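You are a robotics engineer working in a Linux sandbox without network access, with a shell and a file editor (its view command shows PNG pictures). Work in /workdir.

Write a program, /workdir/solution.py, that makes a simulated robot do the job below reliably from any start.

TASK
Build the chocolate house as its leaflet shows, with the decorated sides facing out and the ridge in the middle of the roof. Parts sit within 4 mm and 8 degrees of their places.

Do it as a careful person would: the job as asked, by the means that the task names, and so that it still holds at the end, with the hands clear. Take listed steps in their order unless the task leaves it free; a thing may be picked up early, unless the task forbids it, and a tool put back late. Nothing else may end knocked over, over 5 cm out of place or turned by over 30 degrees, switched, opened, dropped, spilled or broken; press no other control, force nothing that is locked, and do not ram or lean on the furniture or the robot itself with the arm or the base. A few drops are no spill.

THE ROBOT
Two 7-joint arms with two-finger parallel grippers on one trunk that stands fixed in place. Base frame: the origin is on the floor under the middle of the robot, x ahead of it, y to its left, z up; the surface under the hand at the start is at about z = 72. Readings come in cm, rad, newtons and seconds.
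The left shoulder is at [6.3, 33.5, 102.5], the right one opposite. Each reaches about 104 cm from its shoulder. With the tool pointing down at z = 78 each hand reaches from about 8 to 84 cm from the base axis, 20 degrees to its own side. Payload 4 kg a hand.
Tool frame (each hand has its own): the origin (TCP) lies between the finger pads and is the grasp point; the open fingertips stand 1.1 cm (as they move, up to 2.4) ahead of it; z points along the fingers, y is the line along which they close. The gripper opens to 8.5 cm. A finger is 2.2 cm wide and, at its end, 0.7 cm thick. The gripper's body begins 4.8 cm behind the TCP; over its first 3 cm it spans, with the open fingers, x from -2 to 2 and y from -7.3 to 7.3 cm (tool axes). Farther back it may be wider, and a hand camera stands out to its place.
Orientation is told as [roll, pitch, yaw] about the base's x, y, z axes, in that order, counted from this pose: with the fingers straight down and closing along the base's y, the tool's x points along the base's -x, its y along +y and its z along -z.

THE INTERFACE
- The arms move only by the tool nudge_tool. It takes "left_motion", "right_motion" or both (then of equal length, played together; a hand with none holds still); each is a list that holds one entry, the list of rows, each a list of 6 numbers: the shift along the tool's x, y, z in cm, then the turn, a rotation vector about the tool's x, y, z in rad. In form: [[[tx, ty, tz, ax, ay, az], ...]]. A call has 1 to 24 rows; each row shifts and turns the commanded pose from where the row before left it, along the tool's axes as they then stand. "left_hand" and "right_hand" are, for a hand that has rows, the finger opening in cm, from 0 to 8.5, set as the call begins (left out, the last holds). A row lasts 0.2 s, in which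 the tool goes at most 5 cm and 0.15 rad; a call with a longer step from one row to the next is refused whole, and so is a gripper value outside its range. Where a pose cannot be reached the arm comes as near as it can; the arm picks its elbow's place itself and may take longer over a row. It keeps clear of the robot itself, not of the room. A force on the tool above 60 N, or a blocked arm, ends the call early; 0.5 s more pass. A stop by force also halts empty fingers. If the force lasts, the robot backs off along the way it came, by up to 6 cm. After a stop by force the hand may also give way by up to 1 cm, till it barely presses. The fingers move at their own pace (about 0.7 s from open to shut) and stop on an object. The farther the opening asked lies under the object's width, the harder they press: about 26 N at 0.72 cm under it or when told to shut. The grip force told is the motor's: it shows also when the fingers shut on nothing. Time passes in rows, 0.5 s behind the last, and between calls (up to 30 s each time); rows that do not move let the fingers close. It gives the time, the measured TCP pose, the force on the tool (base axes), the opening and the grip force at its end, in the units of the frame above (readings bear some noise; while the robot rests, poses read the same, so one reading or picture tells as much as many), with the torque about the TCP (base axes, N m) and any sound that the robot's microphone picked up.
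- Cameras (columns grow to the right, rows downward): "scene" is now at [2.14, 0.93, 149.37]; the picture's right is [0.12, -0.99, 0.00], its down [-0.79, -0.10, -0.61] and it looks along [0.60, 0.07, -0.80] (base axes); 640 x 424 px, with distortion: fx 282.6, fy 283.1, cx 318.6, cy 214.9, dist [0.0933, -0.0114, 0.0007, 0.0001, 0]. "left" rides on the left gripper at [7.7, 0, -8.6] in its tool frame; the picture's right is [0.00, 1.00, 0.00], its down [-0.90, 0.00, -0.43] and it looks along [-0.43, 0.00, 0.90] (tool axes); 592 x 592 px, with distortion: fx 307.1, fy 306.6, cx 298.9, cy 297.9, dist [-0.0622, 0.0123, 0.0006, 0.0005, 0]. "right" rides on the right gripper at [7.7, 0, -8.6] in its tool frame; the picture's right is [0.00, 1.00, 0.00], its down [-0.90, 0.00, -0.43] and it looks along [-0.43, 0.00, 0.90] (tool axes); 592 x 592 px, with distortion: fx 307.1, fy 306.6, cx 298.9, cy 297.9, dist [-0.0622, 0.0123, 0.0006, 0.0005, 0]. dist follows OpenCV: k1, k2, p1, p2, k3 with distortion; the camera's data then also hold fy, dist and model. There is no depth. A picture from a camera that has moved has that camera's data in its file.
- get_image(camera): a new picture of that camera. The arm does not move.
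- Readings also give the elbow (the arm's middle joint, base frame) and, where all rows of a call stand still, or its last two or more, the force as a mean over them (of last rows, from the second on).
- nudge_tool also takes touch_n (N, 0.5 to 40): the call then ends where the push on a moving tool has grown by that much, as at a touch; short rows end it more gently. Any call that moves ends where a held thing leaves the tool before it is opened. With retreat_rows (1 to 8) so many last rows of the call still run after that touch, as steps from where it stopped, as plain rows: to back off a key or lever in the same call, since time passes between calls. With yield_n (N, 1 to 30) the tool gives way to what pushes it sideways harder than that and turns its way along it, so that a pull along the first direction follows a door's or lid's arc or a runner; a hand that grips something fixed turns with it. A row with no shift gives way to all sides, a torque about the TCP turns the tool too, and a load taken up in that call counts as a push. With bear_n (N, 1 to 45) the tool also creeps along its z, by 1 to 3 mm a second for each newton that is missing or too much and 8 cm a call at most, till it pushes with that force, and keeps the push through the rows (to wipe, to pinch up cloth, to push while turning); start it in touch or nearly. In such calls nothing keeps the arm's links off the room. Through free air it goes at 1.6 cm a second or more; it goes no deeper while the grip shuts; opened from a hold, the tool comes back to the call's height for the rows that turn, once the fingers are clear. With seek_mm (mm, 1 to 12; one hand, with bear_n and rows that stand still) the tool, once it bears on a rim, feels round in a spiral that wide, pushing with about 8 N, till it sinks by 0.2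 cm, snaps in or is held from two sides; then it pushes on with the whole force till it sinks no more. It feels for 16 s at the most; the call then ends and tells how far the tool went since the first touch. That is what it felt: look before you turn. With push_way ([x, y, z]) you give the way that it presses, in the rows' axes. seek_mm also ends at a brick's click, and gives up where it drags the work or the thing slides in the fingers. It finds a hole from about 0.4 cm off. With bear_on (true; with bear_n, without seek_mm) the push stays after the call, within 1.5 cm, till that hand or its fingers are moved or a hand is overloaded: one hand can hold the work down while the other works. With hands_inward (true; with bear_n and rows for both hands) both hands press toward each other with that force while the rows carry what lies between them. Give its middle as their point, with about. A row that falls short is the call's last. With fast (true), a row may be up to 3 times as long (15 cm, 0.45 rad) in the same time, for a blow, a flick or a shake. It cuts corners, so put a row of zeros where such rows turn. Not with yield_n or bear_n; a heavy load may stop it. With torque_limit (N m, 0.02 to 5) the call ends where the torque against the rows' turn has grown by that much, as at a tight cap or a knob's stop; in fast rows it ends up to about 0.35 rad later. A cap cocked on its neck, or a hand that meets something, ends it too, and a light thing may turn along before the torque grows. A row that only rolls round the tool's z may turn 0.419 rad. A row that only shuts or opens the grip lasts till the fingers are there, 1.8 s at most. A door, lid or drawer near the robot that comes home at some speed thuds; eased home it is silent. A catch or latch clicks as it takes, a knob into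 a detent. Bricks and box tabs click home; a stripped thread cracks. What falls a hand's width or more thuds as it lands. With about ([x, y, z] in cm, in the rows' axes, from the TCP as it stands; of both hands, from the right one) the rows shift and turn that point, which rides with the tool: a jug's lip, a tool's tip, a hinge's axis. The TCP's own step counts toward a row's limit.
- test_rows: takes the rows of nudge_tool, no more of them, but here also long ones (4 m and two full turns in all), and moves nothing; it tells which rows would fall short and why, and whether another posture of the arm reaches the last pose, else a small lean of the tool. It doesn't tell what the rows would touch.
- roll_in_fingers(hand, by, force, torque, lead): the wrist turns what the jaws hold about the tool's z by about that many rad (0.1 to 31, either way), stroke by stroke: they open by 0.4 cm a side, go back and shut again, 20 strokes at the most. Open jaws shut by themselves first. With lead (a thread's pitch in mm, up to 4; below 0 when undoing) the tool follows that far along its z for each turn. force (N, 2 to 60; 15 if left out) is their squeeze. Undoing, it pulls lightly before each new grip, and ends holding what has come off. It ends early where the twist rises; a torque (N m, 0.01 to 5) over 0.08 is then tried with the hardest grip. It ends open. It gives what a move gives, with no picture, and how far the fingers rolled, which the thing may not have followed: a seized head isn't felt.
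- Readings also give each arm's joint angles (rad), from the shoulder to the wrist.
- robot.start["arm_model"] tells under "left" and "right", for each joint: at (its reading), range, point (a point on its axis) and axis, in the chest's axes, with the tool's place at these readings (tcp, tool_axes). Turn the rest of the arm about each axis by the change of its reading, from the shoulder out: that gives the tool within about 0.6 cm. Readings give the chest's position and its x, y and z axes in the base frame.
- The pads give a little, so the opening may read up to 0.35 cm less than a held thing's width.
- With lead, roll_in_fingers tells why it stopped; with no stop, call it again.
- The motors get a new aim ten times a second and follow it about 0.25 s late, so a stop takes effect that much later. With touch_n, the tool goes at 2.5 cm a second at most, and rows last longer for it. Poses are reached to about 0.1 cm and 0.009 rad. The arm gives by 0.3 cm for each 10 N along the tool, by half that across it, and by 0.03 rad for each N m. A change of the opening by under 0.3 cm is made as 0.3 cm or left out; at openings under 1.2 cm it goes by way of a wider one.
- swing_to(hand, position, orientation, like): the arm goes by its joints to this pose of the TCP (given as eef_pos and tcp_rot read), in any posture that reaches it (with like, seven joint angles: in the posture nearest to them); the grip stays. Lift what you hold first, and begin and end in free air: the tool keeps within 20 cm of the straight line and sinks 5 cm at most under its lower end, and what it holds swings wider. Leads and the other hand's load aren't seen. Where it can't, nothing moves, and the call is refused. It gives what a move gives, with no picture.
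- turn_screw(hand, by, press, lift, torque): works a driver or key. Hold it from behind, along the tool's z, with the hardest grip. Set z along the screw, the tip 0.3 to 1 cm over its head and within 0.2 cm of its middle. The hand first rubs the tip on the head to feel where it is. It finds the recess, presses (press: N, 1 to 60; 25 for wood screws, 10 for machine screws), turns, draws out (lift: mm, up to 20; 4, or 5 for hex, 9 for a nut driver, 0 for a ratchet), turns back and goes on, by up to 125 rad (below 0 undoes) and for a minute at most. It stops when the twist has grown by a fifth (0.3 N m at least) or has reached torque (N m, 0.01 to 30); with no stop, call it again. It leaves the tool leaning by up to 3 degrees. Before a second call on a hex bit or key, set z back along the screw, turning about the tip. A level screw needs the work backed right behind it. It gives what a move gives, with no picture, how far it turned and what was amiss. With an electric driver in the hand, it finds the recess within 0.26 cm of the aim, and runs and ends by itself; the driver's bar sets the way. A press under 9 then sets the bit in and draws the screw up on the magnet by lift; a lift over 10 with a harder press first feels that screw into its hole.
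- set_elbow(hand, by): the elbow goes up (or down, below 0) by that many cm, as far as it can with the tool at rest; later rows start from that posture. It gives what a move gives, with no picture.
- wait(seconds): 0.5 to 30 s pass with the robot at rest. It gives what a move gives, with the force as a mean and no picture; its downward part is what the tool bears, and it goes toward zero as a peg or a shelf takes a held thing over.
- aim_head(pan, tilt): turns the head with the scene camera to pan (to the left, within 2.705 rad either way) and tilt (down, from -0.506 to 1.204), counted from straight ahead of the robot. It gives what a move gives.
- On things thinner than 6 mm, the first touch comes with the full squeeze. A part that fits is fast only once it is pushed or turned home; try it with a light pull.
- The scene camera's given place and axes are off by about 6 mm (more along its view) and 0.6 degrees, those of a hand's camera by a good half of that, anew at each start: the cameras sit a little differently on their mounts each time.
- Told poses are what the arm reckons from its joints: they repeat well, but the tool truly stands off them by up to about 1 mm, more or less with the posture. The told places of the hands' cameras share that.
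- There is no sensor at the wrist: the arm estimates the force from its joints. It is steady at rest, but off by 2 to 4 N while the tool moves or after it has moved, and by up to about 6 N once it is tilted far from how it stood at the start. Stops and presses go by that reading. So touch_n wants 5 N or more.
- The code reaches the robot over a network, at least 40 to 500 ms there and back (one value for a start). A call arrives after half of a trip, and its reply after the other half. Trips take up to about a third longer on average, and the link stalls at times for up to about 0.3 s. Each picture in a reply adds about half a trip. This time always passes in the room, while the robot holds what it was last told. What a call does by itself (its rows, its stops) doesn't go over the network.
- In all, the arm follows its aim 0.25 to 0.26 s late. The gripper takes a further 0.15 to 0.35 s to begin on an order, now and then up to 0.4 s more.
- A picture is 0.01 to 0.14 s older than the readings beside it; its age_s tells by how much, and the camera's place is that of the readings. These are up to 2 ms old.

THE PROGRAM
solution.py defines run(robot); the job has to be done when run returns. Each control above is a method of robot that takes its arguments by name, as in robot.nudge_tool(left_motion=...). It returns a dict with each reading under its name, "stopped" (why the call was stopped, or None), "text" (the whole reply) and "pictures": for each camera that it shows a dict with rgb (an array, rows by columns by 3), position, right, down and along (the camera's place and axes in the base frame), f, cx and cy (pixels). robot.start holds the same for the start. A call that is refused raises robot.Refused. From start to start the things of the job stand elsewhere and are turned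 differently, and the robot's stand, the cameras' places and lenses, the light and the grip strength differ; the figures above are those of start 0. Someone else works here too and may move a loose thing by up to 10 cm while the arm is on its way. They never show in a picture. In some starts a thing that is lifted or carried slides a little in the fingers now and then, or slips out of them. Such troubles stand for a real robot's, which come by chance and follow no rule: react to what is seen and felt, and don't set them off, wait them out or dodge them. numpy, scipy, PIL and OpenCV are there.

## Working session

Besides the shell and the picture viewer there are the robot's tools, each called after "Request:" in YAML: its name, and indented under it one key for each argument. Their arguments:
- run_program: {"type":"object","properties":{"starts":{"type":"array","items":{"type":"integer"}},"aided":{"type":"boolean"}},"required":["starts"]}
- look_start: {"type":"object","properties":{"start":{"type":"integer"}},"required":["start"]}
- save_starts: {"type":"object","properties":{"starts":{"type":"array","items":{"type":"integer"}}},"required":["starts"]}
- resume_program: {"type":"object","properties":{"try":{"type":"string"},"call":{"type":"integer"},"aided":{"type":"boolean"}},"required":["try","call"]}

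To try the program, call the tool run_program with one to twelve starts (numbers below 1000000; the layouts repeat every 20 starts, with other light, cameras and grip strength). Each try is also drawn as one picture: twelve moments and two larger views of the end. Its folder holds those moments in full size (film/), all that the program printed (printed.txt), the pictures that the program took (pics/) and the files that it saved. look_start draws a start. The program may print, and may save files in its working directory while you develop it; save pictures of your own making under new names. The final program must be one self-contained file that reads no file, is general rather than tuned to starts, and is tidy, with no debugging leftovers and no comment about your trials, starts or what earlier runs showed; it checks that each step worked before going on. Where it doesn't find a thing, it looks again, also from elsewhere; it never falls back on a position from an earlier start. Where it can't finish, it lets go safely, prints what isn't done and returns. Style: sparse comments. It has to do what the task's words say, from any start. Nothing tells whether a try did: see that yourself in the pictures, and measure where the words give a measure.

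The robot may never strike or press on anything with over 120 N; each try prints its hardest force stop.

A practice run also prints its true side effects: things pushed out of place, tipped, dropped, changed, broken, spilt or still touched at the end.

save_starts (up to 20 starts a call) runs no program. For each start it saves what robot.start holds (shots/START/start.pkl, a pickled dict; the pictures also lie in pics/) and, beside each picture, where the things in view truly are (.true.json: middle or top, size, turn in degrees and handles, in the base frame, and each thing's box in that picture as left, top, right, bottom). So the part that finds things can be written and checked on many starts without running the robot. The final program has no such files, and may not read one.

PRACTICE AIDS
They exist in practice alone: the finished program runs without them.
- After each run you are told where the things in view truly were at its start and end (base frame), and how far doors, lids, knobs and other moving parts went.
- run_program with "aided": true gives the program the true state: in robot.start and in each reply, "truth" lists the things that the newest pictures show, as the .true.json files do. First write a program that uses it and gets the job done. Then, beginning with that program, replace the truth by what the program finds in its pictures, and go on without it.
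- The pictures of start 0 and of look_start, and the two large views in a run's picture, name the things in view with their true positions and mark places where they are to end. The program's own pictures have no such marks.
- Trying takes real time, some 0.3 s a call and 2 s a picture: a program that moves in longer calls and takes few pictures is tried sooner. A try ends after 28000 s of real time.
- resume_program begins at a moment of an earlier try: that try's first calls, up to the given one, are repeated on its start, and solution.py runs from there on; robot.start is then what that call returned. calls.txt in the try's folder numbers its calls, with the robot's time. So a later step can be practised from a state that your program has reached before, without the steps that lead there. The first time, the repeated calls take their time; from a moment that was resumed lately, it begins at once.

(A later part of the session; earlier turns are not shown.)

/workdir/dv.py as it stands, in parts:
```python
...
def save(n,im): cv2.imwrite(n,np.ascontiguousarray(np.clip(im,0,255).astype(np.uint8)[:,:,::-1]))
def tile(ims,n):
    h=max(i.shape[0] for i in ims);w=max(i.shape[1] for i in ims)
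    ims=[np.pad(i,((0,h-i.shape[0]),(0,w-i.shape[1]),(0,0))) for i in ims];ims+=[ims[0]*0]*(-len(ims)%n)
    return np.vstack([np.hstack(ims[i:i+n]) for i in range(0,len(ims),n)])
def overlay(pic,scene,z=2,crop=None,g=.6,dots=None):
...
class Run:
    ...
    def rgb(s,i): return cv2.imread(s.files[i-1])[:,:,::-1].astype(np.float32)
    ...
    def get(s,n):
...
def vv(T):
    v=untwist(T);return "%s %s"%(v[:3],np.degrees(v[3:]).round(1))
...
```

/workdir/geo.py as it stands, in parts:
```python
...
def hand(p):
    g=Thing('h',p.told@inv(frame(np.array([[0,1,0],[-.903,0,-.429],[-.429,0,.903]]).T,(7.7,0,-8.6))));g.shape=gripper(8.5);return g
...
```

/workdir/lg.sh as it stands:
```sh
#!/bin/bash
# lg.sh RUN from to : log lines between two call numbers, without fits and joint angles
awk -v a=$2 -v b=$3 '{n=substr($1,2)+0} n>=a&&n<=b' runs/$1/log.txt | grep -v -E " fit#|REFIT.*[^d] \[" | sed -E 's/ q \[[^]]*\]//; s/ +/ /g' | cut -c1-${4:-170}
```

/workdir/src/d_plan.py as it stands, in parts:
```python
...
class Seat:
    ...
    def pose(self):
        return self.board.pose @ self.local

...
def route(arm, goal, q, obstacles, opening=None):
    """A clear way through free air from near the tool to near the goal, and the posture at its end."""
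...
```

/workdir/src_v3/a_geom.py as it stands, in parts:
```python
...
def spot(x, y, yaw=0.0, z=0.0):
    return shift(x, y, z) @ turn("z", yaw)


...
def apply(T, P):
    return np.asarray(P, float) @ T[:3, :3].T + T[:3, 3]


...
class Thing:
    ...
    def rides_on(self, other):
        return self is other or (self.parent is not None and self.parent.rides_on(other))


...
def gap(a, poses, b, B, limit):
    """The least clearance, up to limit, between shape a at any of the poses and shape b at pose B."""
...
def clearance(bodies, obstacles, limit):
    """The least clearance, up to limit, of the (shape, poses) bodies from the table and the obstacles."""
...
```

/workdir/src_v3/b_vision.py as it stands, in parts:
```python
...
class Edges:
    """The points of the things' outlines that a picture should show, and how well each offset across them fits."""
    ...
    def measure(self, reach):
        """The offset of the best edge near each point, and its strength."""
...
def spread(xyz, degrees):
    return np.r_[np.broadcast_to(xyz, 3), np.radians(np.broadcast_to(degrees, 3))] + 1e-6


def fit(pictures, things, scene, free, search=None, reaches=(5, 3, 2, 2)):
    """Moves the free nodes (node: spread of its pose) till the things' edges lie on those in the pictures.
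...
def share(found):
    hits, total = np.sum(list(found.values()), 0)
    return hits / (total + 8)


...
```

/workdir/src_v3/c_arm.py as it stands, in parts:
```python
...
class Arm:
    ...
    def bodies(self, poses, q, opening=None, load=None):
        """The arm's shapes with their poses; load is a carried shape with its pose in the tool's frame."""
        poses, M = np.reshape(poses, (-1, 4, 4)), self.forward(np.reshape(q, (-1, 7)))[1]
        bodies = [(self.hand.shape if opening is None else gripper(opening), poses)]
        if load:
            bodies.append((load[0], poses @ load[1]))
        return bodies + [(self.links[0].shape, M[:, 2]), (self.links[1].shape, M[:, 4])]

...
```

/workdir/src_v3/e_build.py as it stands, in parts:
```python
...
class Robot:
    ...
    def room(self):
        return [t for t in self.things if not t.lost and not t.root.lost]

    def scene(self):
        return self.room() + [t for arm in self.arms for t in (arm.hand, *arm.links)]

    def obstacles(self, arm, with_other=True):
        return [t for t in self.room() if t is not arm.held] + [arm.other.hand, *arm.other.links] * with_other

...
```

```bash
cd /workdir && echo "--33"; ./lg.sh 013_start33 428 436 200 | grep -v nudge; ./lg.sh 013_start33 490 545 170 | grep -v -E "nudge|travel|watch"
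```

```text
--33
[429 922s] watch 12.6s True [25.57 5.36 97.37]
[430 922s] LOCATE#773 3.9s fence 0.79 [39.45 5.47 73.86] [-0.99 -0.15 0. ] 
[430 922s] travel#783 left [40.06 1.84 91.77]
[431 930s] watch 8.9s True [41.86 -7.73 97.79]
[432 930s] LOCATE#785 5.7s fence 0.80 [39.43 5.46 73.84] [-0.99 -0.14 -0.01] 
[432 930s] FOUND fence [39.43 5.46 73.9 ] [-0.99 -0.14 -0.01] [ 0.01 0.01 -1. ] 
[432 930s] CHOOSE#796 14.9s
[432 930s] TAKE#797 fence left cost 2.5 lean 0 at [39.43 5.45 75. ] grip [ 0. -0.36 -0.04] [0. 0.26 0.97] [-1. -0. -0.] -> [ 0.47 0.85 -0.16 1.69 -0.06 0.8 2.47]
[432 930s] travel#798 left [40.66 5.61 86.43]
[434 950s] TROUBLE in take the fence is not where it was
[434 950s] REVIEW
[499 1130s] SEATED#923
[499 1130s] TROUBLE in check_seated the roof slab does not sit right
[503 1149s] LOCATE#1063 10.1s roof slab 0.70 [52.23 -9.32 78.02] [-0.19 -0.77 0.61] TRUE off [-1.27 -3.72 -2.68] yaw 1.0/117 tilt 45/68
[505 1165s] swing r [ 53.76 -11.89 94.86] w 8.48 F [0.2, -1.2, -0.7] 
[506 1165s] LOCATE#1075 2.5s roof slab 0.75 [56.59 -8.98 78.1 ] [-0.08 0.69 -0.72] TRUE off [ 3.09 -3.38 -2.6 ] yaw 1.0/87 tilt 45/85
[508 1172s] LOCATE#1087 5.8s roof slab 0.66 [54.13 -7. 79.73] [-0.25 0.66 -0.71] TRUE off [ 0.63 -1.4 -0.97] yaw 1.0/-171 tilt 45/133
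[511 1186s] LOCATE#1099 5.8s roof slab 0.58 [54. -6.06 79.52] [-0.02 0.95 -0.31] TRUE off [ 0.5 -0.46 -1.18] yaw 1.0/-179 tilt 45/162
[513 1196s] LOCATE#1111 6.8s roof slab 0.61 [53.01 -7.74 79.64] [ 0.02 -0.72 0.69] TRUE off [-0.49 -2.14 -1.06] yaw 1.0/1 tilt 45/136
[513 1196s] FOUND roof slab [53.01 -7.74 79.64] [ 0.02 -0.72 0.69] [ 0.01 -0.69 -0.72] TRUE off [-0.49 -2.14 -1.06] yaw 1.0/1 tilt 45/136
[517 1210s] LOCATE#1123 8.3s tree 0.78 [ 48.06 -11.12 78.01] [ 0.6 -0.79 0.1 ] TRUE off [-0.94 0.18 1.61] yaw -89.0/-142 tilt 0/9
[519 1222s] LOCATE#1135 2.5s tree 0.87 [ 49.18 -11.44 76.58] [-0.01 1. -0.05] TRUE off [ 0.18 -0.14 0.18] yaw -89.0/1 tilt 0/5
[521 1229s] LOCATE#1147 4.7s tree 0.45 [ 48.89 -11.18 76.57] [ 0.78 -0.63 -0. ] TRUE off [-0.11 0.12 0.17] yaw -89.0/-129 tilt 0/1
[524 1243s] LOCATE#1159 18.6s tree 0.45 [ 48.86 -11.21 76.56] [0.23 0.97 0. ] TRUE off [-0.14 0.09 0.16] yaw -89.0/-13 tilt 0/0
[526 1264s] LOCATE#1171 16.6s tree 0.42 [ 48.88 -11.25 76.56] [ 0.27 0.96 -0.02] TRUE off [-0.12 0.05 0.16] yaw -89.0/-15 tilt 0/1
[528 1286s] LOCATE#1183 17.0s tree 0.42 [ 48.96 -11.3 76.48] [0.99 0.14 0.02] TRUE off [-0.04 0. 0.08] yaw -89.0/-82 tilt 0/2
[532 1308s] LOCATE#1194 37.2s tree 0.78 [ 47.71 -11.08 78.33] [0.95 0.28 0.13] TRUE off [-1.29 0.22 1.93] yaw -89.0/-74 tilt 0/8
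[534 1341s] LOCATE#1206 2.4s tree 0.86 [ 49.11 -11.57 76.69] [ 1. -0.03 0.04] TRUE off [ 0.11 -0.27 0.29] yaw -89.0/-92 tilt 0/4
[536 1348s] LOCATE#1218 4.4s tree 0.45 [ 48.9 -11.15 76.52] [-0.57 -0.82 -0.01] TRUE off [-0.1 0.15 0.12] yaw -89.0/145 tilt 0/1
[539 1363s] LOCATE#1230 16.6s tree 0.44 [ 48.86 -11.19 76.52] [ 0.21 -0.98 -0.01] TRUE off [-0.14 0.11 0.12] yaw -89.0/-168 tilt 0/1
[541 1386s] LOCATE#1242 16.6s tree 0.43 [ 48.83 -11.24 76.52] [ 0.19 -0.98 0. ] TRUE off [-0.17 0.06 0.12] yaw -89.0/-169 tilt 0/1
[543 1406s] LOCATE#1254 16.3s tree 0.43 [ 48.94 -11.27 76.48] [ 0.27 0.96 -0.01] TRUE off [-0.06 0.03 0.08] yaw -89.0/-16 tilt 0/2
[543 1406s] TROUBLE in find the tree is not to be found
```

```bash
cd /workdir && grep -h "^\[173 \|^\[181 " runs/013_start28/log.txt | grep nudge | cut -c1-400; grep -E "^\[(173|181)" runs/013_start28/calls.txt | head -3; sed -n 170,176p runs/013_start28/calls.txt | cut -c1-400;  grep -E "^\[495 " runs/013_start28/log.txt | grep -E "REFIT|SEATED" | cut -c1-190;  grep -E "^\[499 " runs/013_start33/log.txt | grep -E "REFIT|SEATED" | cut -c1-190; cat b2.py
cat > g24.py <<'EOF'
from dv import *
import sys
# pictures of fit/seated/hold snapshots with the model drawn in
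ims=[]
for a in sys.argv[1:]:
    name,n=a.split(':');r=Run(name)
    if n[0]=='p': ims.append(cv2.resize(r.rgb(int(n[1:])),(500,500)));continue
    k=r.get(int(n));scene=k['b'].scene() if 'b' in k else k['scene']
    for p in k['pictures']: ims.append(cv2.resize(overlay(p,scene,1.3,None,.7),(500,500),interpolation=cv2.INTER_AREA))
save('v/a.png',tile(ims,3))
EOF
grep -E "^\[(317|318|434) " runs/013_start29/log.txt | grep fit# | cut -c1-150;  grep -E "^\[(434) " runs/013_start33/log.txt | grep fit# | cut -c1-150; grep -E "^\[(358) " runs/013_start35/log.txt | grep fit# | cut -c1-150
```

```text
[173 369s]     nudge l 11 [52.   -5.68 86.41] d [ 4.    1.16 -2.81] err [-3.59 -1.22  2.55] 0.5 q [ 0.94  0.88  0.52  1.17 -0.42  1.19 -2.  ] w 0.6 F [-1.0, -0.5, -0.8] stopped in row 4 (left hand): the force on the tool changed by as much as was asked (hand on the other arm); t
[181 384s]     nudge l 11 [53.03 -2.97 86.14] d [ 3.26 -2.04 -2.75] err [-2.59  1.43  2.28] 0.7 q [ 0.9   0.85  0.51  1.23 -0.42  1.15 -1.96] w 0.6 F [1.2, 0.0, -0.1] stopped in row 5 (left hand): the force on the tool changed by as much as was asked (hand on the other arm); t
170 365.3 s get_image
171 366.4 s aim_head
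172 366.5 s get_image
173 369.1 s nudge_tool
174 369.8 s nudge_tool
175 372.0 s nudge_tool
176 373.6 s nudge_tool
[495 1094s] SEATED#838
[495 1094s]  REFIT 0.55 wall seated [0. 0. 0.] [0. 0. 0.] TRUE off [ 0.14 -8.39 -0.03] yaw -179.0/1 tilt 0/0
[495 1094s]  REFIT 0.77 wall seated [-0.   -0.03 -0.02] [-0.2 -0.2 -0.2] TRUE off [ 0.    0.06 -0.02] yaw -179.0/-179 tilt 0/0
[495 1094s]  REFIT 0.68 gable seated [-0.03  0.03 -0.04] [ 0.   0.8 -0.1] TRUE off [ 0.04  0.02 -0.08] yaw 91.0/91 tilt 0/1
[495 1094s]  REFIT 0.60 gable seated [ 0.24  0.01 -0.09] [-0.5 -2.5 -1.1] TRUE off [ 0.09 -0.02 -0.19] yaw -89.0/-90 tilt 0/2
[495 1094s]  REFIT 0.57 door seated [-0.03 -0.01  0.  ] [ 0.4 -0.3 -0.1] TRUE off [-0.01 -0.04 -0.07] yaw -90.0/-89 tilt 0/1
[495 1094s]  REFIT 0.65 roof slab seated [ 0.21  0.27 -0.23] [ 0.1 -0.  -0.6] TRUE off [ 0.19  0.09 -0.4 ] yaw 1.0/1 tilt 45/45
[495 1094s]  REFIT 0.65 roof slab seated [-0.04  0.03 -0.03] [ 0.  -0.2 -0.3] TRUE off [-0.06 -0.05 -0.08] yaw -179.0/-179 tilt 45/45
[495 1094s]  REFIT 0.92 ridge seated [ 0.01 -0.04  0.03] [-0.4 -0.1 -0. ] TRUE off [ 0.08 -0.01 -0.09] yaw -89.0/-89 tilt 0/0
[495 1094s]  REFIT 0.80 tree seated [-0.01 -0.   -0.01] [0.2 0.  0. ] TRUE off [ 0.02 -0.08 -0.03] yaw -179.0/1 tilt 0/0
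[495 1094s]  REFIT 0.74 tree seated [-0.02 -0.07  0.  ] [-0.5  0.   1.9] TRUE off [ 0.01 -0.01 -0.06] yaw -179.0/-177 tilt 0/1
[495 1094s]  REFIT 0.76 fence seated [0.02 0.   0.  ] [ 0.1  0.1 -0. ] TRUE off [ 0.06 -0.01 -0.13] yaw -89.0/91 tilt 0/0
[495 1094s]  REFIT 0.74 fence seated [ 0.    0.01 -0.  ] [ 0.  -0.1 -0.2] TRUE off [ 0.08 -0.03 -0.11] yaw 91.0/91 tilt 0/0
[499 1130s] SEATED#923
[499 1130s]  REFIT 0.55 wall seated [0. 0. 0.] [0. 0. 0.] TRUE off [ 0.05 -8.31 -0.02] yaw -179.0/1 tilt 0/1
[499 1130s]  REFIT 0.79 wall seated [-0.   -0.03 -0.01] [-0.4  0.1 -0.3] TRUE off [-0.07  0.13  0.04] yaw -179.0/-179 tilt 0/1
[499 1130s]  REFIT 0.68 gable seated [0.02 0.02 0.01] [-0.1  0.7  0.2] TRUE off [-0.02  0.12 -0.04] yaw 91.0/91 tilt 0/0
[499 1130s]  REFIT 0.44 gable seated [ 0.01  0.01 -0.  ] [-0.2  0.3  0.2] TRUE off [-0.09  0.07 -0.02] yaw -89.0/-89 tilt 0/1
[499 1130s]  REFIT 0.52 door seated [-0.01  0.01 -0.01] [-0.4 -0.  -0.2] TRUE off [-0.06  0.13 -0.  ] yaw -89.0/-89 tilt 0/1
[499 1130s]  REFIT 0.56 roof slab seated [ 0.14 -0.23 -0.32] [ 2.3 -2.   4.3] TRUE off [-0.02 -0.36 -0.02] yaw 1.0/5 tilt 45/42
[499 1130s]  REFIT 0.70 roof slab seated [ 0.01  0.03 -0.03] [-0.  -0.1 -0.2] TRUE off [-0.04 -0.   -0.03] yaw 1.0/-179 tilt 135/46
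[499 1130s]  REFIT 0.92 ridge seated [0.03 0.48 0.09] [-0.1 -0.2  0.1] TRUE off [ 0.  0. -0.] yaw -89.0/-89 tilt 0/0
[499 1130s]  REFIT 0.83 tree seated [ 0.01 -0.01 -0.02] [ 0.2 -0.   0. ] TRUE off [-0.02  0.11  0.09] yaw 1.0/1 tilt 0/1
[499 1130s]  REFIT 0.28 tree seated [0.   0.03 0.  ] [-0.1 -0.1 -0. ] TRUE off [-0.05  0.13 -0.04] yaw -89.0/-89 tilt 0/0
[499 1130s]  REFIT 0.77 fence seated [0.01 0.01 0.01] [ 0.1 -0.   0.2] TRUE off [-0.1   0.09  0.04] yaw 91.0/91 tilt 0/1
[499 1130s]  REFIT 0.77 fence seated [ 0.01 -0.01 -0.  ] [-0.4  0.2  0. ] TRUE off [-0.04  0.17 -0.06] yaw -89.0/-89 tilt 0/1
# check_seated on logged pictures (old logs: the fit right after DONE's measure)
from dv import *
import sys
for name in sys.argv[1:]:
    r=Run(name);out=[];last=None
    for n,(t,_) in r.snaps.items():
        if t!='fit':continue
        k=r.get(n)
        if len(k['things'])!=1 or list(k['free'])[0] is not k['things'][0] or not k['search'] or k['things'][0].parent is None or k['things'][0].parent.name!='base':continue
        part=k['things'][0];rest=part.pose;loc=part.local
        a=refit(k['pictures'],part,part,k['scene'],spread(0.06, 1), [spread(0.25, 3), spread(0.5, 8)])
        m=shift(*part.shape.centre);d=apart(part.pose@m,rest@m)
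        out.append('%s %.2f %.2f/%.0f%s'%(part.name[:2]+part.name[-1],a,*d,'' if a>.35 and sits(part,rest) else ' <<<%d'%n))
    print(name,' | '.join(out),flush=True)
[317 735s]  fit#554 [112] 0.69 tree 71/95 | spot [-0.03  0.04  0.01] [ 0.  -0.   0.5]
[434 950s]  fit#800 [146] 0.40 fence 20/42 | spot [1.43 0.15 0.01] [ 0.   0.  -2.5]
[358 815s]  fit#595 [121] 0.67 older 80/104 fence 28/43 fence 34/58 tree 43/54 tree 43/71 | holder [ 0.   -0.01 -0.02] [ 0.1  0.1 -0.1]
[358 815s]  fit#597 [121] 0.13 older 24/171 | holder [-0.12 -0.06  0.  ] [ 0.  0. -3.]
[358 815s]  fit#598 [121] 0.18 older 62/329 | holder [0.44 0.15 0.  ] [-0.  -0.  -7.4]
[358 815s]  fit#599 [121] 0.20 older 65/324 | holder [0.11 0.21 0.  ] [-0.   0.  -6.1]
```

```bash
cd /workdir && cat > t3.py <<'EOF'
from dv import *
r=Run('013_start28');k=r.get(305);b,arm=k['b'],k['arm'];o=arm.other
print(arm.pose[:3,3],o.pose[:3,3],o.hand.berth,o.hand.shape.low,[t.name for t in b.obstacles(arm)])
print(clearance(arm.bodies(k['goal'],k['q'],None,arm.load),[o.hand],5),gap(arm.hand.shape,k['goal'],o.hand.shape,o.pose,5),k['goal'],o.pose)
w=route(arm,k['goal'],k['q'],b.obstacles(arm));print(w and w[0][-1])
EOF
python3 t3.py; grep -n -E "PUT.*ridge" runs/013_start33/log.txt | cut -c1-60; awk '/PUT.*ridge/{f=1} f{print} /DONE ridge/{exit}' runs/013_start33/log.txt | grep -v -E "fit#|REFIT.*[^d] \[" | sed -E 's/ q \[[^]]*\]//; s/ +/ /g' | cut -c1-190; python3 g24.py 013_start29:554 013_start33:800 013_start33:923 013_start28:838
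```

```text
[46.9   2.63 94.72] [52.06 -7.01 88.85] 2.0 [ -6.3  -7.2 -35. ] ['base', 'roof holder', 'roof slab', 'roof slab', 'door', 'fence', 'fence', 'tree', 'tree', 'wall holder', 'wall', 'wall', 'gable', 'leaflet', 'ridge', 'hand', 'limb', 'limb']
-2.5454004994843857 -0.5454004994843857 [[-0.01  1.   -0.   51.69]
 [ 1.    0.01 -0.   -5.63]
 [-0.   -0.   -1.   86.74]
 [ 0.    0.    0.    1.  ]] [[-0.13  0.84 -0.52 52.06]
 [ 0.41  0.52  0.75 -7.01]
 [ 0.9  -0.12 -0.41 88.85]
 [ 0.    0.    0.    1.  ]]
[[-0.01  1.   -0.   41.06]
 [ 1.    0.01 -0.    3.48]
 [-0.   -0.   -1.   89.24]
 [ 0.    0.    0.    1.  ]]
724:[306 668s] PUT#558 ridge base [0.   2.   8.95] q [ 0.55 
[306 668s] PUT#558 ridge base [0. 2. 8.95] FACE 0.46
[306 668s] travel#559 right [53.54 -2.98 91.46]
[307 670s] nudge r 6 [38.04 -0.38 89.58] d [ 0. 0. 11.] err [-0.02 -0.03 -0.03] 0.0 w 2.24 F [-0.3, 1.0, -1.9] 
[308 676s] nudge r 24 [44.03 0.01 90.66] d [5.95 0.32 1.1 ] err [ 0.04 0.07 -0.02] 0.4 w 2.24 F [-1.3, -0.2, -0.6] 
[309 681s] nudge r 24 [49.66 0.2 92.29] d [5.63 0.23 1.68] err [ 0. -0.04 -0.05] 0.3 w 2.24 F [-1.2, 1.0, -0.1] 
[310 685s] nudge r 16 [53.09 0.46 93.88] d [3.46 0.29 1.55] err [-0.03 -0.03 0.04] 0.1 w 2.24 F [-2.0, -0.3, -1.7] 
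[311 687s] nudge r 9 [53.55 -3.06 91.53] d [ 0.45 -3.44 -2.42] err [ 0.01 -0.08 0.07] 0.2 w 2.24 F [-0.7, 2.5, 1.2] 
[313 687s] HOLD#563 [-0.05 0.08 0.05] [0.1 0.6 0. ] TRUE off [-0.13 0.03 -0.17] yaw -89.0/-89 tilt 0/1
[314 692s] nudge r 7 [53.83 -2.87 88.45] d [ 0.26 0.12 -2.99] err [ 0.02 0.07 -0.09] 0.2 w 2.24 F [-0.6, 1.1, -0.4] 
[316 692s] HOLD#574 [ 0.04 0.02 -0.03] [ 0. -0. 0.] TRUE off [-0.17 0.1 -0.12] yaw -89.0/-89 tilt 1/0
[317 695s] nudge r 1 [53.84 -2.98 88.57] d [-0.02 -0.06 0.11] err [ 0.03 -0.05 0.01] 0.2 w 2.24 F [-0.1, 1.4, -1.5] 
[318 696s] nudge r 5 [53.85 -2.89 87.75] d [-0.03 0.05 -0.83] err [0.04 0.04 0.01] 0.2 w 2.24 F [-0.4, 0.7, -0.5] 
[320 696s] HOLD#585 [-0.01 -0.01 -0.04] [ 0. -0.2 0. ] TRUE off [-0.14 0.09 -0.09] yaw -89.0/-89 tilt 1/0
[321 700s] nudge r 4 [53.84 -2.88 87.77] d [0. 0. 0.] err [-0.01 0.01 0.02] 0.5 w 3.61 F [-0.7, 0.9, -0.2] 
[322 701s] nudge r 6 [53.77 -2.99 91.24] d [ 0.01 -0.07 3.5 ] err [-0.08 -0.04 -0.03] 0.0 w 3.61 F [-1.2, 1.2, -1.2] 
[324 701s] SEATED#596
[324 701s] DONE ridge TRUE off [-0.15 0.01 -0.06] yaw -89.0/-89 tilt 0/0
```

View /workdir/v/a.png

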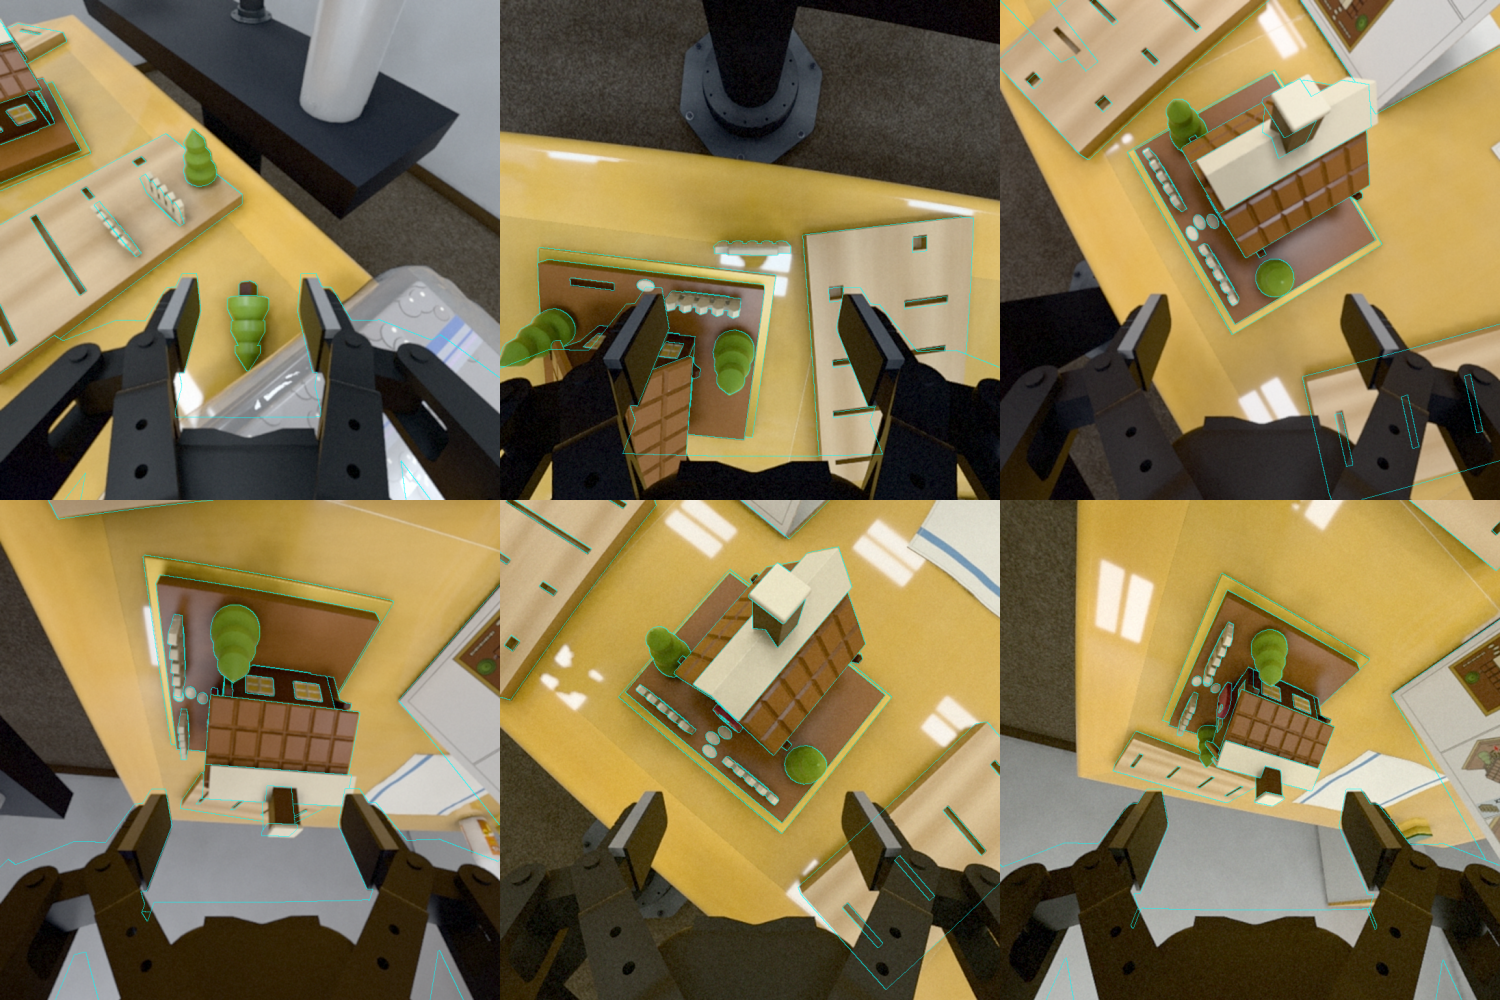

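```bash
cd /workdir && cat > t4.py <<'EOF'
from dv import *
import sys
for name in sys.argv[1:]:
    r=Run(name);out=[];base=None
    for i,tr in r.truth.items():
        for x in tr:
            if x['name'].endswith('base'): base=x
        for x in tr:
            if x['name'].endswith('ridge') and abs(x['centre'][2]-84.8)<1.2:
                L=apply(inv(spot(*base['centre'][:2],base['yaw'])),x['centre']);s='%.2f/%.1f'%(L[1]-2,L[2])
                if not out or out[-1][1]!=s: out.append((i,s))
    print(name,' '.join('%d:%s'%o for o in out))
EOF
python3 t4.py $(ls runs | grep -E "^0(08|09|12|13)"); python3 -c "
from dv import *
r=Run('013_start33');print([x for x in r.truth[120] if 'ridge' in x['name']])"
```

```text
008_start10 77:0.16/85.7 79:0.06/84.8
008_start11 79:0.04/85.6 81:0.06/84.8
008_start4 79:0.01/85.6 80:0.01/85.7 81:0.00/84.8
008_start5 73:-0.10/85.6 75:0.00/84.8
008_start6 73:-0.06/85.7 75:-0.06/84.8
008_start7 95:0.10/85.6 97:-0.10/84.9
008_start8 79:-0.00/85.6 80:-0.00/85.7 81:-0.00/84.8
008_start9 73:0.21/85.8 75:0.01/84.8
009_start12 87:0.08/85.8 89:0.06/84.9 91:0.04/84.8
009_start13 87:-0.10/85.8 89:0.10/84.9 91:0.10/84.8
009_start14 118:-0.03/85.8 120:-0.03/85.0 122:-0.08/84.8
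009_start15 115:0.10/85.8 117:0.00/85.0 119:0.01/84.8
009_start16 
009_start17 87:0.12/85.8 88:0.12/85.9 89:0.02/85.0 91:0.02/84.8
009_start18 87:0.08/85.9 89:0.06/84.9 91:0.06/84.8
009_start19 87:-0.08/85.7 89:-0.09/84.9 91:-0.08/84.8
012_start20 
012_start21 98:0.01/85.7 100:0.01/84.9 102:-0.09/84.8
012_start22 142:-0.10/85.8 144:-0.10/84.9 146:-0.10/84.8
012_start23 
012_start24 
012_start25 
012_start26 
012_start27 
013_start28 102:-0.00/85.8 104:-0.00/84.9 106:-0.00/84.8 151:-0.10/84.8
013_start29 100:0.01/85.7 101:0.00/85.7 102:0.00/84.9 104:0.01/84.8
013_start30 
013_start31 116:-0.04/85.7 118:0.04/84.9 120:0.06/84.8 156:-0.04/84.8
013_start32 99:-0.08/85.8 101:-0.08/84.9 103:-0.06/84.8
013_start33 104:0.40/85.6 106:0.40/84.9 108:0.40/84.8
013_start34 
013_start35 114:0.11/85.7 116:0.11/84.9 118:0.10/84.8 128:0.11/84.8 152:0.01/84.8 173:0.11/84.8
[{'name': 'chocolate ridge', 'centre': [53.9, -3.0, 84.8], 'size': [3.9, 12.0, 4.4], 'yaw': -89.0, 'tilt': 0, 'foot_top_z': [82.6, 87.0]}]
```

```bash
cd /workdir && grep -E "^\[(313|316|320|324) " runs/013_start33/log.txt | grep "fit#" | grep base | cut -c1-260; cat > t5.py <<'EOF'
from dv import *
r=Run('013_start33');ims=[]
for n in (558,563,574,596):
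    k=r.get(n);b=k['b'];print(n,b.base.pose[:3,3],[vv(p.slack.local) for p in k.get('pictures',[])],vv(b.arms[0].mount.local),vv(b.arms[1].mount.local))
k=r.get(574);b=k['b']
for p in k['pictures']: ims.append(overlay(p,b.scene(),1.3,None,.7,Edges(p,[t for t in b.room() if t.rides_on(b.base)],b.scene())))
save('v/a.png',tile(ims,2))
EOF
python3 t5.py; grep MOUNT runs/013_start33/log.txt
```

```text
[313 687s]  fit#562 [102, 103] 0.77 base 607/794  slab 84/105  slab 87/152 wall 120/124 gable 106/123 gable 18/26 | base [-0.02  0.17 -0.11] [-0.  -0.1  0.1]; slack [-0.02 -0.17 -0.06] [-0.4 -0.4  0.2]
[316 692s]  fit#573 [104, 105] 0.78 base 594/759  slab 82/97  slab 65/111 wall 108/124 gable 102/122 gable 19/25 | base [ 0.   -0.04 -0.06] [-0.2  0.1 -0. ]; slack [ 0.06 -0.19 -0.06] [-0.5 -0.4  0. ]
[320 696s]  fit#584 [106, 107] 0.77 base 592/762  slab 85/107  slab 59/110 wall 116/124 gable 103/122 gable 19/25 | base [-0.01  0.01 -0.03] [-0.1  0.1 -0. ]; slack [ 0.06 -0.19 -0.1 ] [-0.5 -0.4  0.1]
[324 701s]  fit#595 [108, 109] 0.75 base 646/823  slab 81/129  slab 45/111 wall 85/124 gable 105/123 gable 12/26 rid | base [ 0.02  0.06 -0.01] [0.  0.2 0. ]; slack [-0.03 -0.25 -0.09] [-0.5 -0.3  0. ]
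558 [51.55 -2.99 73.65] [] [0.06 0.15 1.13] [ 0.1 -0.  -0. ] [-0.14 -0.07 -0.5 ] [-0.   0.4  0.1]
563 [51.72 -2.97 73.49] ['[0. 0. 0.] [0. 0. 0.]', '[-0.02 -0.17 -0.06] [-0.4 -0.4  0.2]'] [0.06 0.15 1.13] [ 0.1 -0.  -0. ] [-0.14 -0.07 -0.5 ] [-0.   0.4  0.1]
574 [51.68 -2.98 73.54] ['[0. 0. 0.] [0. 0. 0.]', '[ 0.06 -0.19 -0.06] [-0.5 -0.4  0. ]'] [0.06 0.15 1.13] [ 0.1 -0.  -0. ] [-0.14 -0.07 -0.5 ] [-0.   0.4  0.1]
596 [51.75 -2.99 73.59] ['[0. 0. 0.] [0. 0. 0.]', '[-0.03 -0.25 -0.09] [-0.5 -0.3  0. ]'] [0.06 0.15 1.13] [ 0.1 -0.  -0. ] [-0.14 -0.07 -0.5 ] [-0.   0.4  0.1]
[25 62s] MOUNT left [0.06 0.15 1.13] [ 0.1 -0.  -0. ]
[35 85s] MOUNT right [-0.14 -0.07 -0.5 ] [-0.   0.4  0.1]
```

View /workdir/v/a.png

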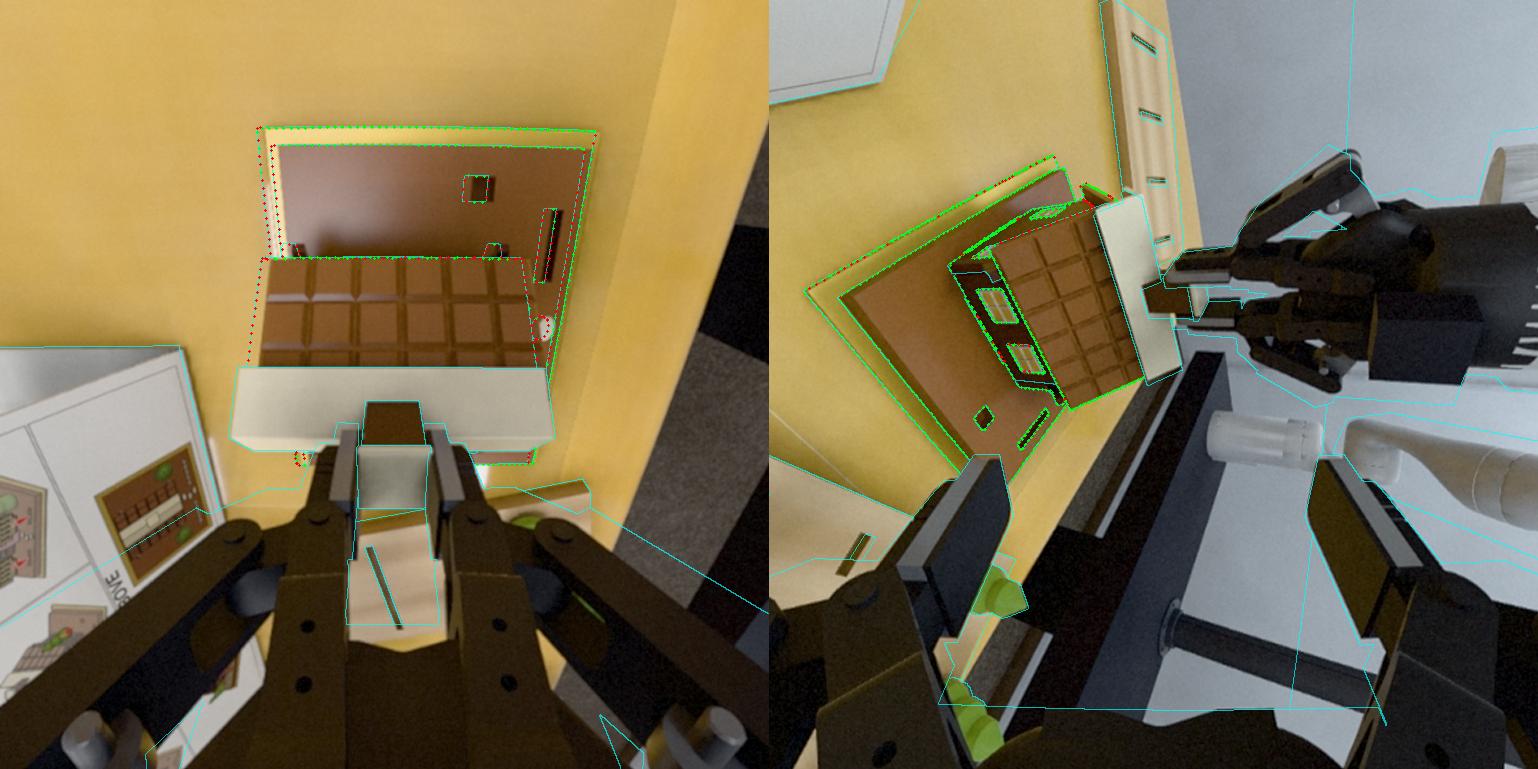

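```bash
cd /workdir && cat > t5.py <<'EOF'
from dv import *
r=Run('013_start33');ims=[]
for n in (562,573):
  for mode in range(4):
    k=r.get(n);k.pop('call');board=list(k['free'])[0];P=k['pictures']
    if mode==0: f=fit(**k)
    if mode==1: f=fit(P,k['things'],k['scene'],k['free'])
    if mode==2: f=fit(P[:1],k['things'],k['scene'],{board:k['free'][board]},[board])
    if mode==3: f=fit(P[:1],k['things'],k['scene'],{board:k['free'][board]})
    each=[share(fit([p],k['things'],k['scene'],{board:spread(0,0)},None,(2,))) if 0 else (lambda e:(lambda o,s:((abs(o)<1)&(s>3)).mean())(*e.measure(2)))(Edges(p,k['things'],k['scene'])) for p in P]
    print(n,mode,k['search'] and 1,'%.2f'%share(f),board.pose[:3,3],np.array(each),vv(P[1].slack.local),[len(Edges(p,k['things'],k['scene']).pixels) for p in P])
EOF
python3 t5.py; grep -E "^\[(28[0-9]|29[0-9]|30[0-9]) " runs/013_start33/log.txt | grep "fit#" | grep "| base" | cut -c1-40,120-260
```

```text
562 0 1 0.77 [51.72 -2.97 73.49] [0.57 0.88] [-0.02 -0.17 -0.06] [-0.4 -0.4  0.2] [468, 853]
562 1 1 0.89 [51.27 -2.97 73.57] [0.88 0.91] [0.1  0.15 0.15] [-0.5 -0.3  0.2] [462, 817]
562 2 1 0.88 [51.28 -2.98 73.62] [0.89 0.42] [0. 0. 0.] [0. 0. 0.] [462, 813]
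562 3 1 0.88 [51.28 -2.98 73.62] [0.89 0.42] [0. 0. 0.] [0. 0. 0.] [462, 813]
573 0 [] 0.78 [51.68 -2.98 73.54] [0.57 0.91] [ 0.06 -0.19 -0.06] [-0.5 -0.4  0. ] [459, 778]
573 1 [] 0.78 [51.68 -2.98 73.54] [0.57 0.91] [ 0.06 -0.19 -0.06] [-0.5 -0.4  0. ] [459, 778]
573 2 [] 0.85 [51.29 -2.98 73.61] [0.87 0.42] [0. 0. 0.] [0. 0. 0.] [471, 767]
573 3 [] 0.57 [51.71 -2.98 73.59] [0.58 0.52] [0. 0. 0.] [0. 0. 0.] [459, 783]
[285 631s]  fit#516 [92, 93] 0.85 base 7se [-0.05  0.25  0.02] [ 0.1  0.2 -0.1]; slack [ 0.01  0.11 -0.06] [ 0.1 -0.3  0.2]
[288 636s]  fit#527 [94, 95] 0.88 base 7    0.01  0.11] [ 0.1  0.  -0.1]; slack [ 0.07  0.07 -0.12] [-0.  -0.4  0.3]
[292 641s]  fit#538 [96, 97] 0.87 base 701 -0.01  0.06] [0.  0.1 0.1]; slack [ 0.05  0.08 -0.09] [ 0.1 -0.3  0.2]
[296 645s]  fit#543 [98, 99] 0.85 base 6se [0.03 0.01 0.05] [0.  0.3 0. ]; slack [ 0.07  0.21 -0.03] [ 0.2 -0.4  0.2]
```

```bash
cd /workdir && grep -n "scene" src/[b-e]*.py | grep -v "^src/b_vision.py.*def \|camera=" | cut -c1-190
```

```text
src/b_vision.py:77:            [(t.shape, t.pose) for t in scene], eye, picture.rays(probes)))
src/b_vision.py:78:        own = np.array([scene.index(t) for t in things])[self.which]
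src/b_vision.py:140:        edges = [Edges(p, things, scene) for p in pictures]
src/b_vision.py:177:        edges = Edges(picture, [part], scene)
src/b_vision.py:194:    expected = 0.9 * sum(len(Edges(p, [part], scene).pixels) for p in pictures)
src/b_vision.py:201:            fit(pictures, [part], scene, {node: reach}, [node], (5,))
src/b_vision.py:202:        fit(pictures, [part], scene, {node: np.maximum(close, reach / 3), **slacks}, None, (3, 2, 2))
src/b_vision.py:203:        agrees = agreement(pictures, part, scene, expected)
src/b_vision.py:208:            views = views or [Colours(p, [t for t in scene if t is not part]) for p in pictures]
src/b_vision.py:258:    """Tells how much better a picture's colours fit the scene with one more thing in it."""
src/b_vision.py:266:            [(t.shape, t.pose) for t in scene], self.eye, picture.rays(grid)))
src/e_build.py:21:    def scene(self):
src/e_build.py:78:        scene = [t for t in self.obstacles(arm.other, False) if not near(t.pose, ghost.pose, 0.1, 1)] + [*keep_off[:1], ghost]
src/e_build.py:87:            return 5 + len(Edges(camera, [ghost], scene + [Thing("hand", T, shape=gripper(8.5))]).pixels)
src/e_build.py:130:        scene = [t for t in self.scene() if t not in group]
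src/e_build.py:131:        boards = [t for t in scene if t.name in ("base", *STOCK)]
src/e_build.py:143:        views, bodies = [Colours(p, scene) for p in pictures], [(t.shape, inv(was) @ t.pose) for t in group]
src/e_build.py:149:            edges = share(fit(pictures, group, scene + group, free, list(free)))
src/e_build.py:206:            hits = fit(pictures, [part], self.scene(), {part: spread(0.2, 3)})[part][0]
src/e_build.py:220:        edges = share(fit(pictures, things, self.scene(), free, [board] * (reach > 0.3)))
src/e_build.py:239:            found = fit([picture], things, self.scene(), {root: spread((0.7, 0.7, 0), (0, 0, 2))}, [root])
src/e_build.py:280:        if share(fit([picture], [self.base], self.scene(), {self.head: spread(0.6, 0.7)}, [self.head])) < 0.6:
src/e_build.py:292:        if refit(pictures, arm.held, pads, self.scene(), close, wide) < 0.35:
src/e_build.py:446:            agrees = refit(pictures, part, part, self.scene(), spread(0.06, 1), [spread(0.25, 3), spread(0.5, 8)])
```

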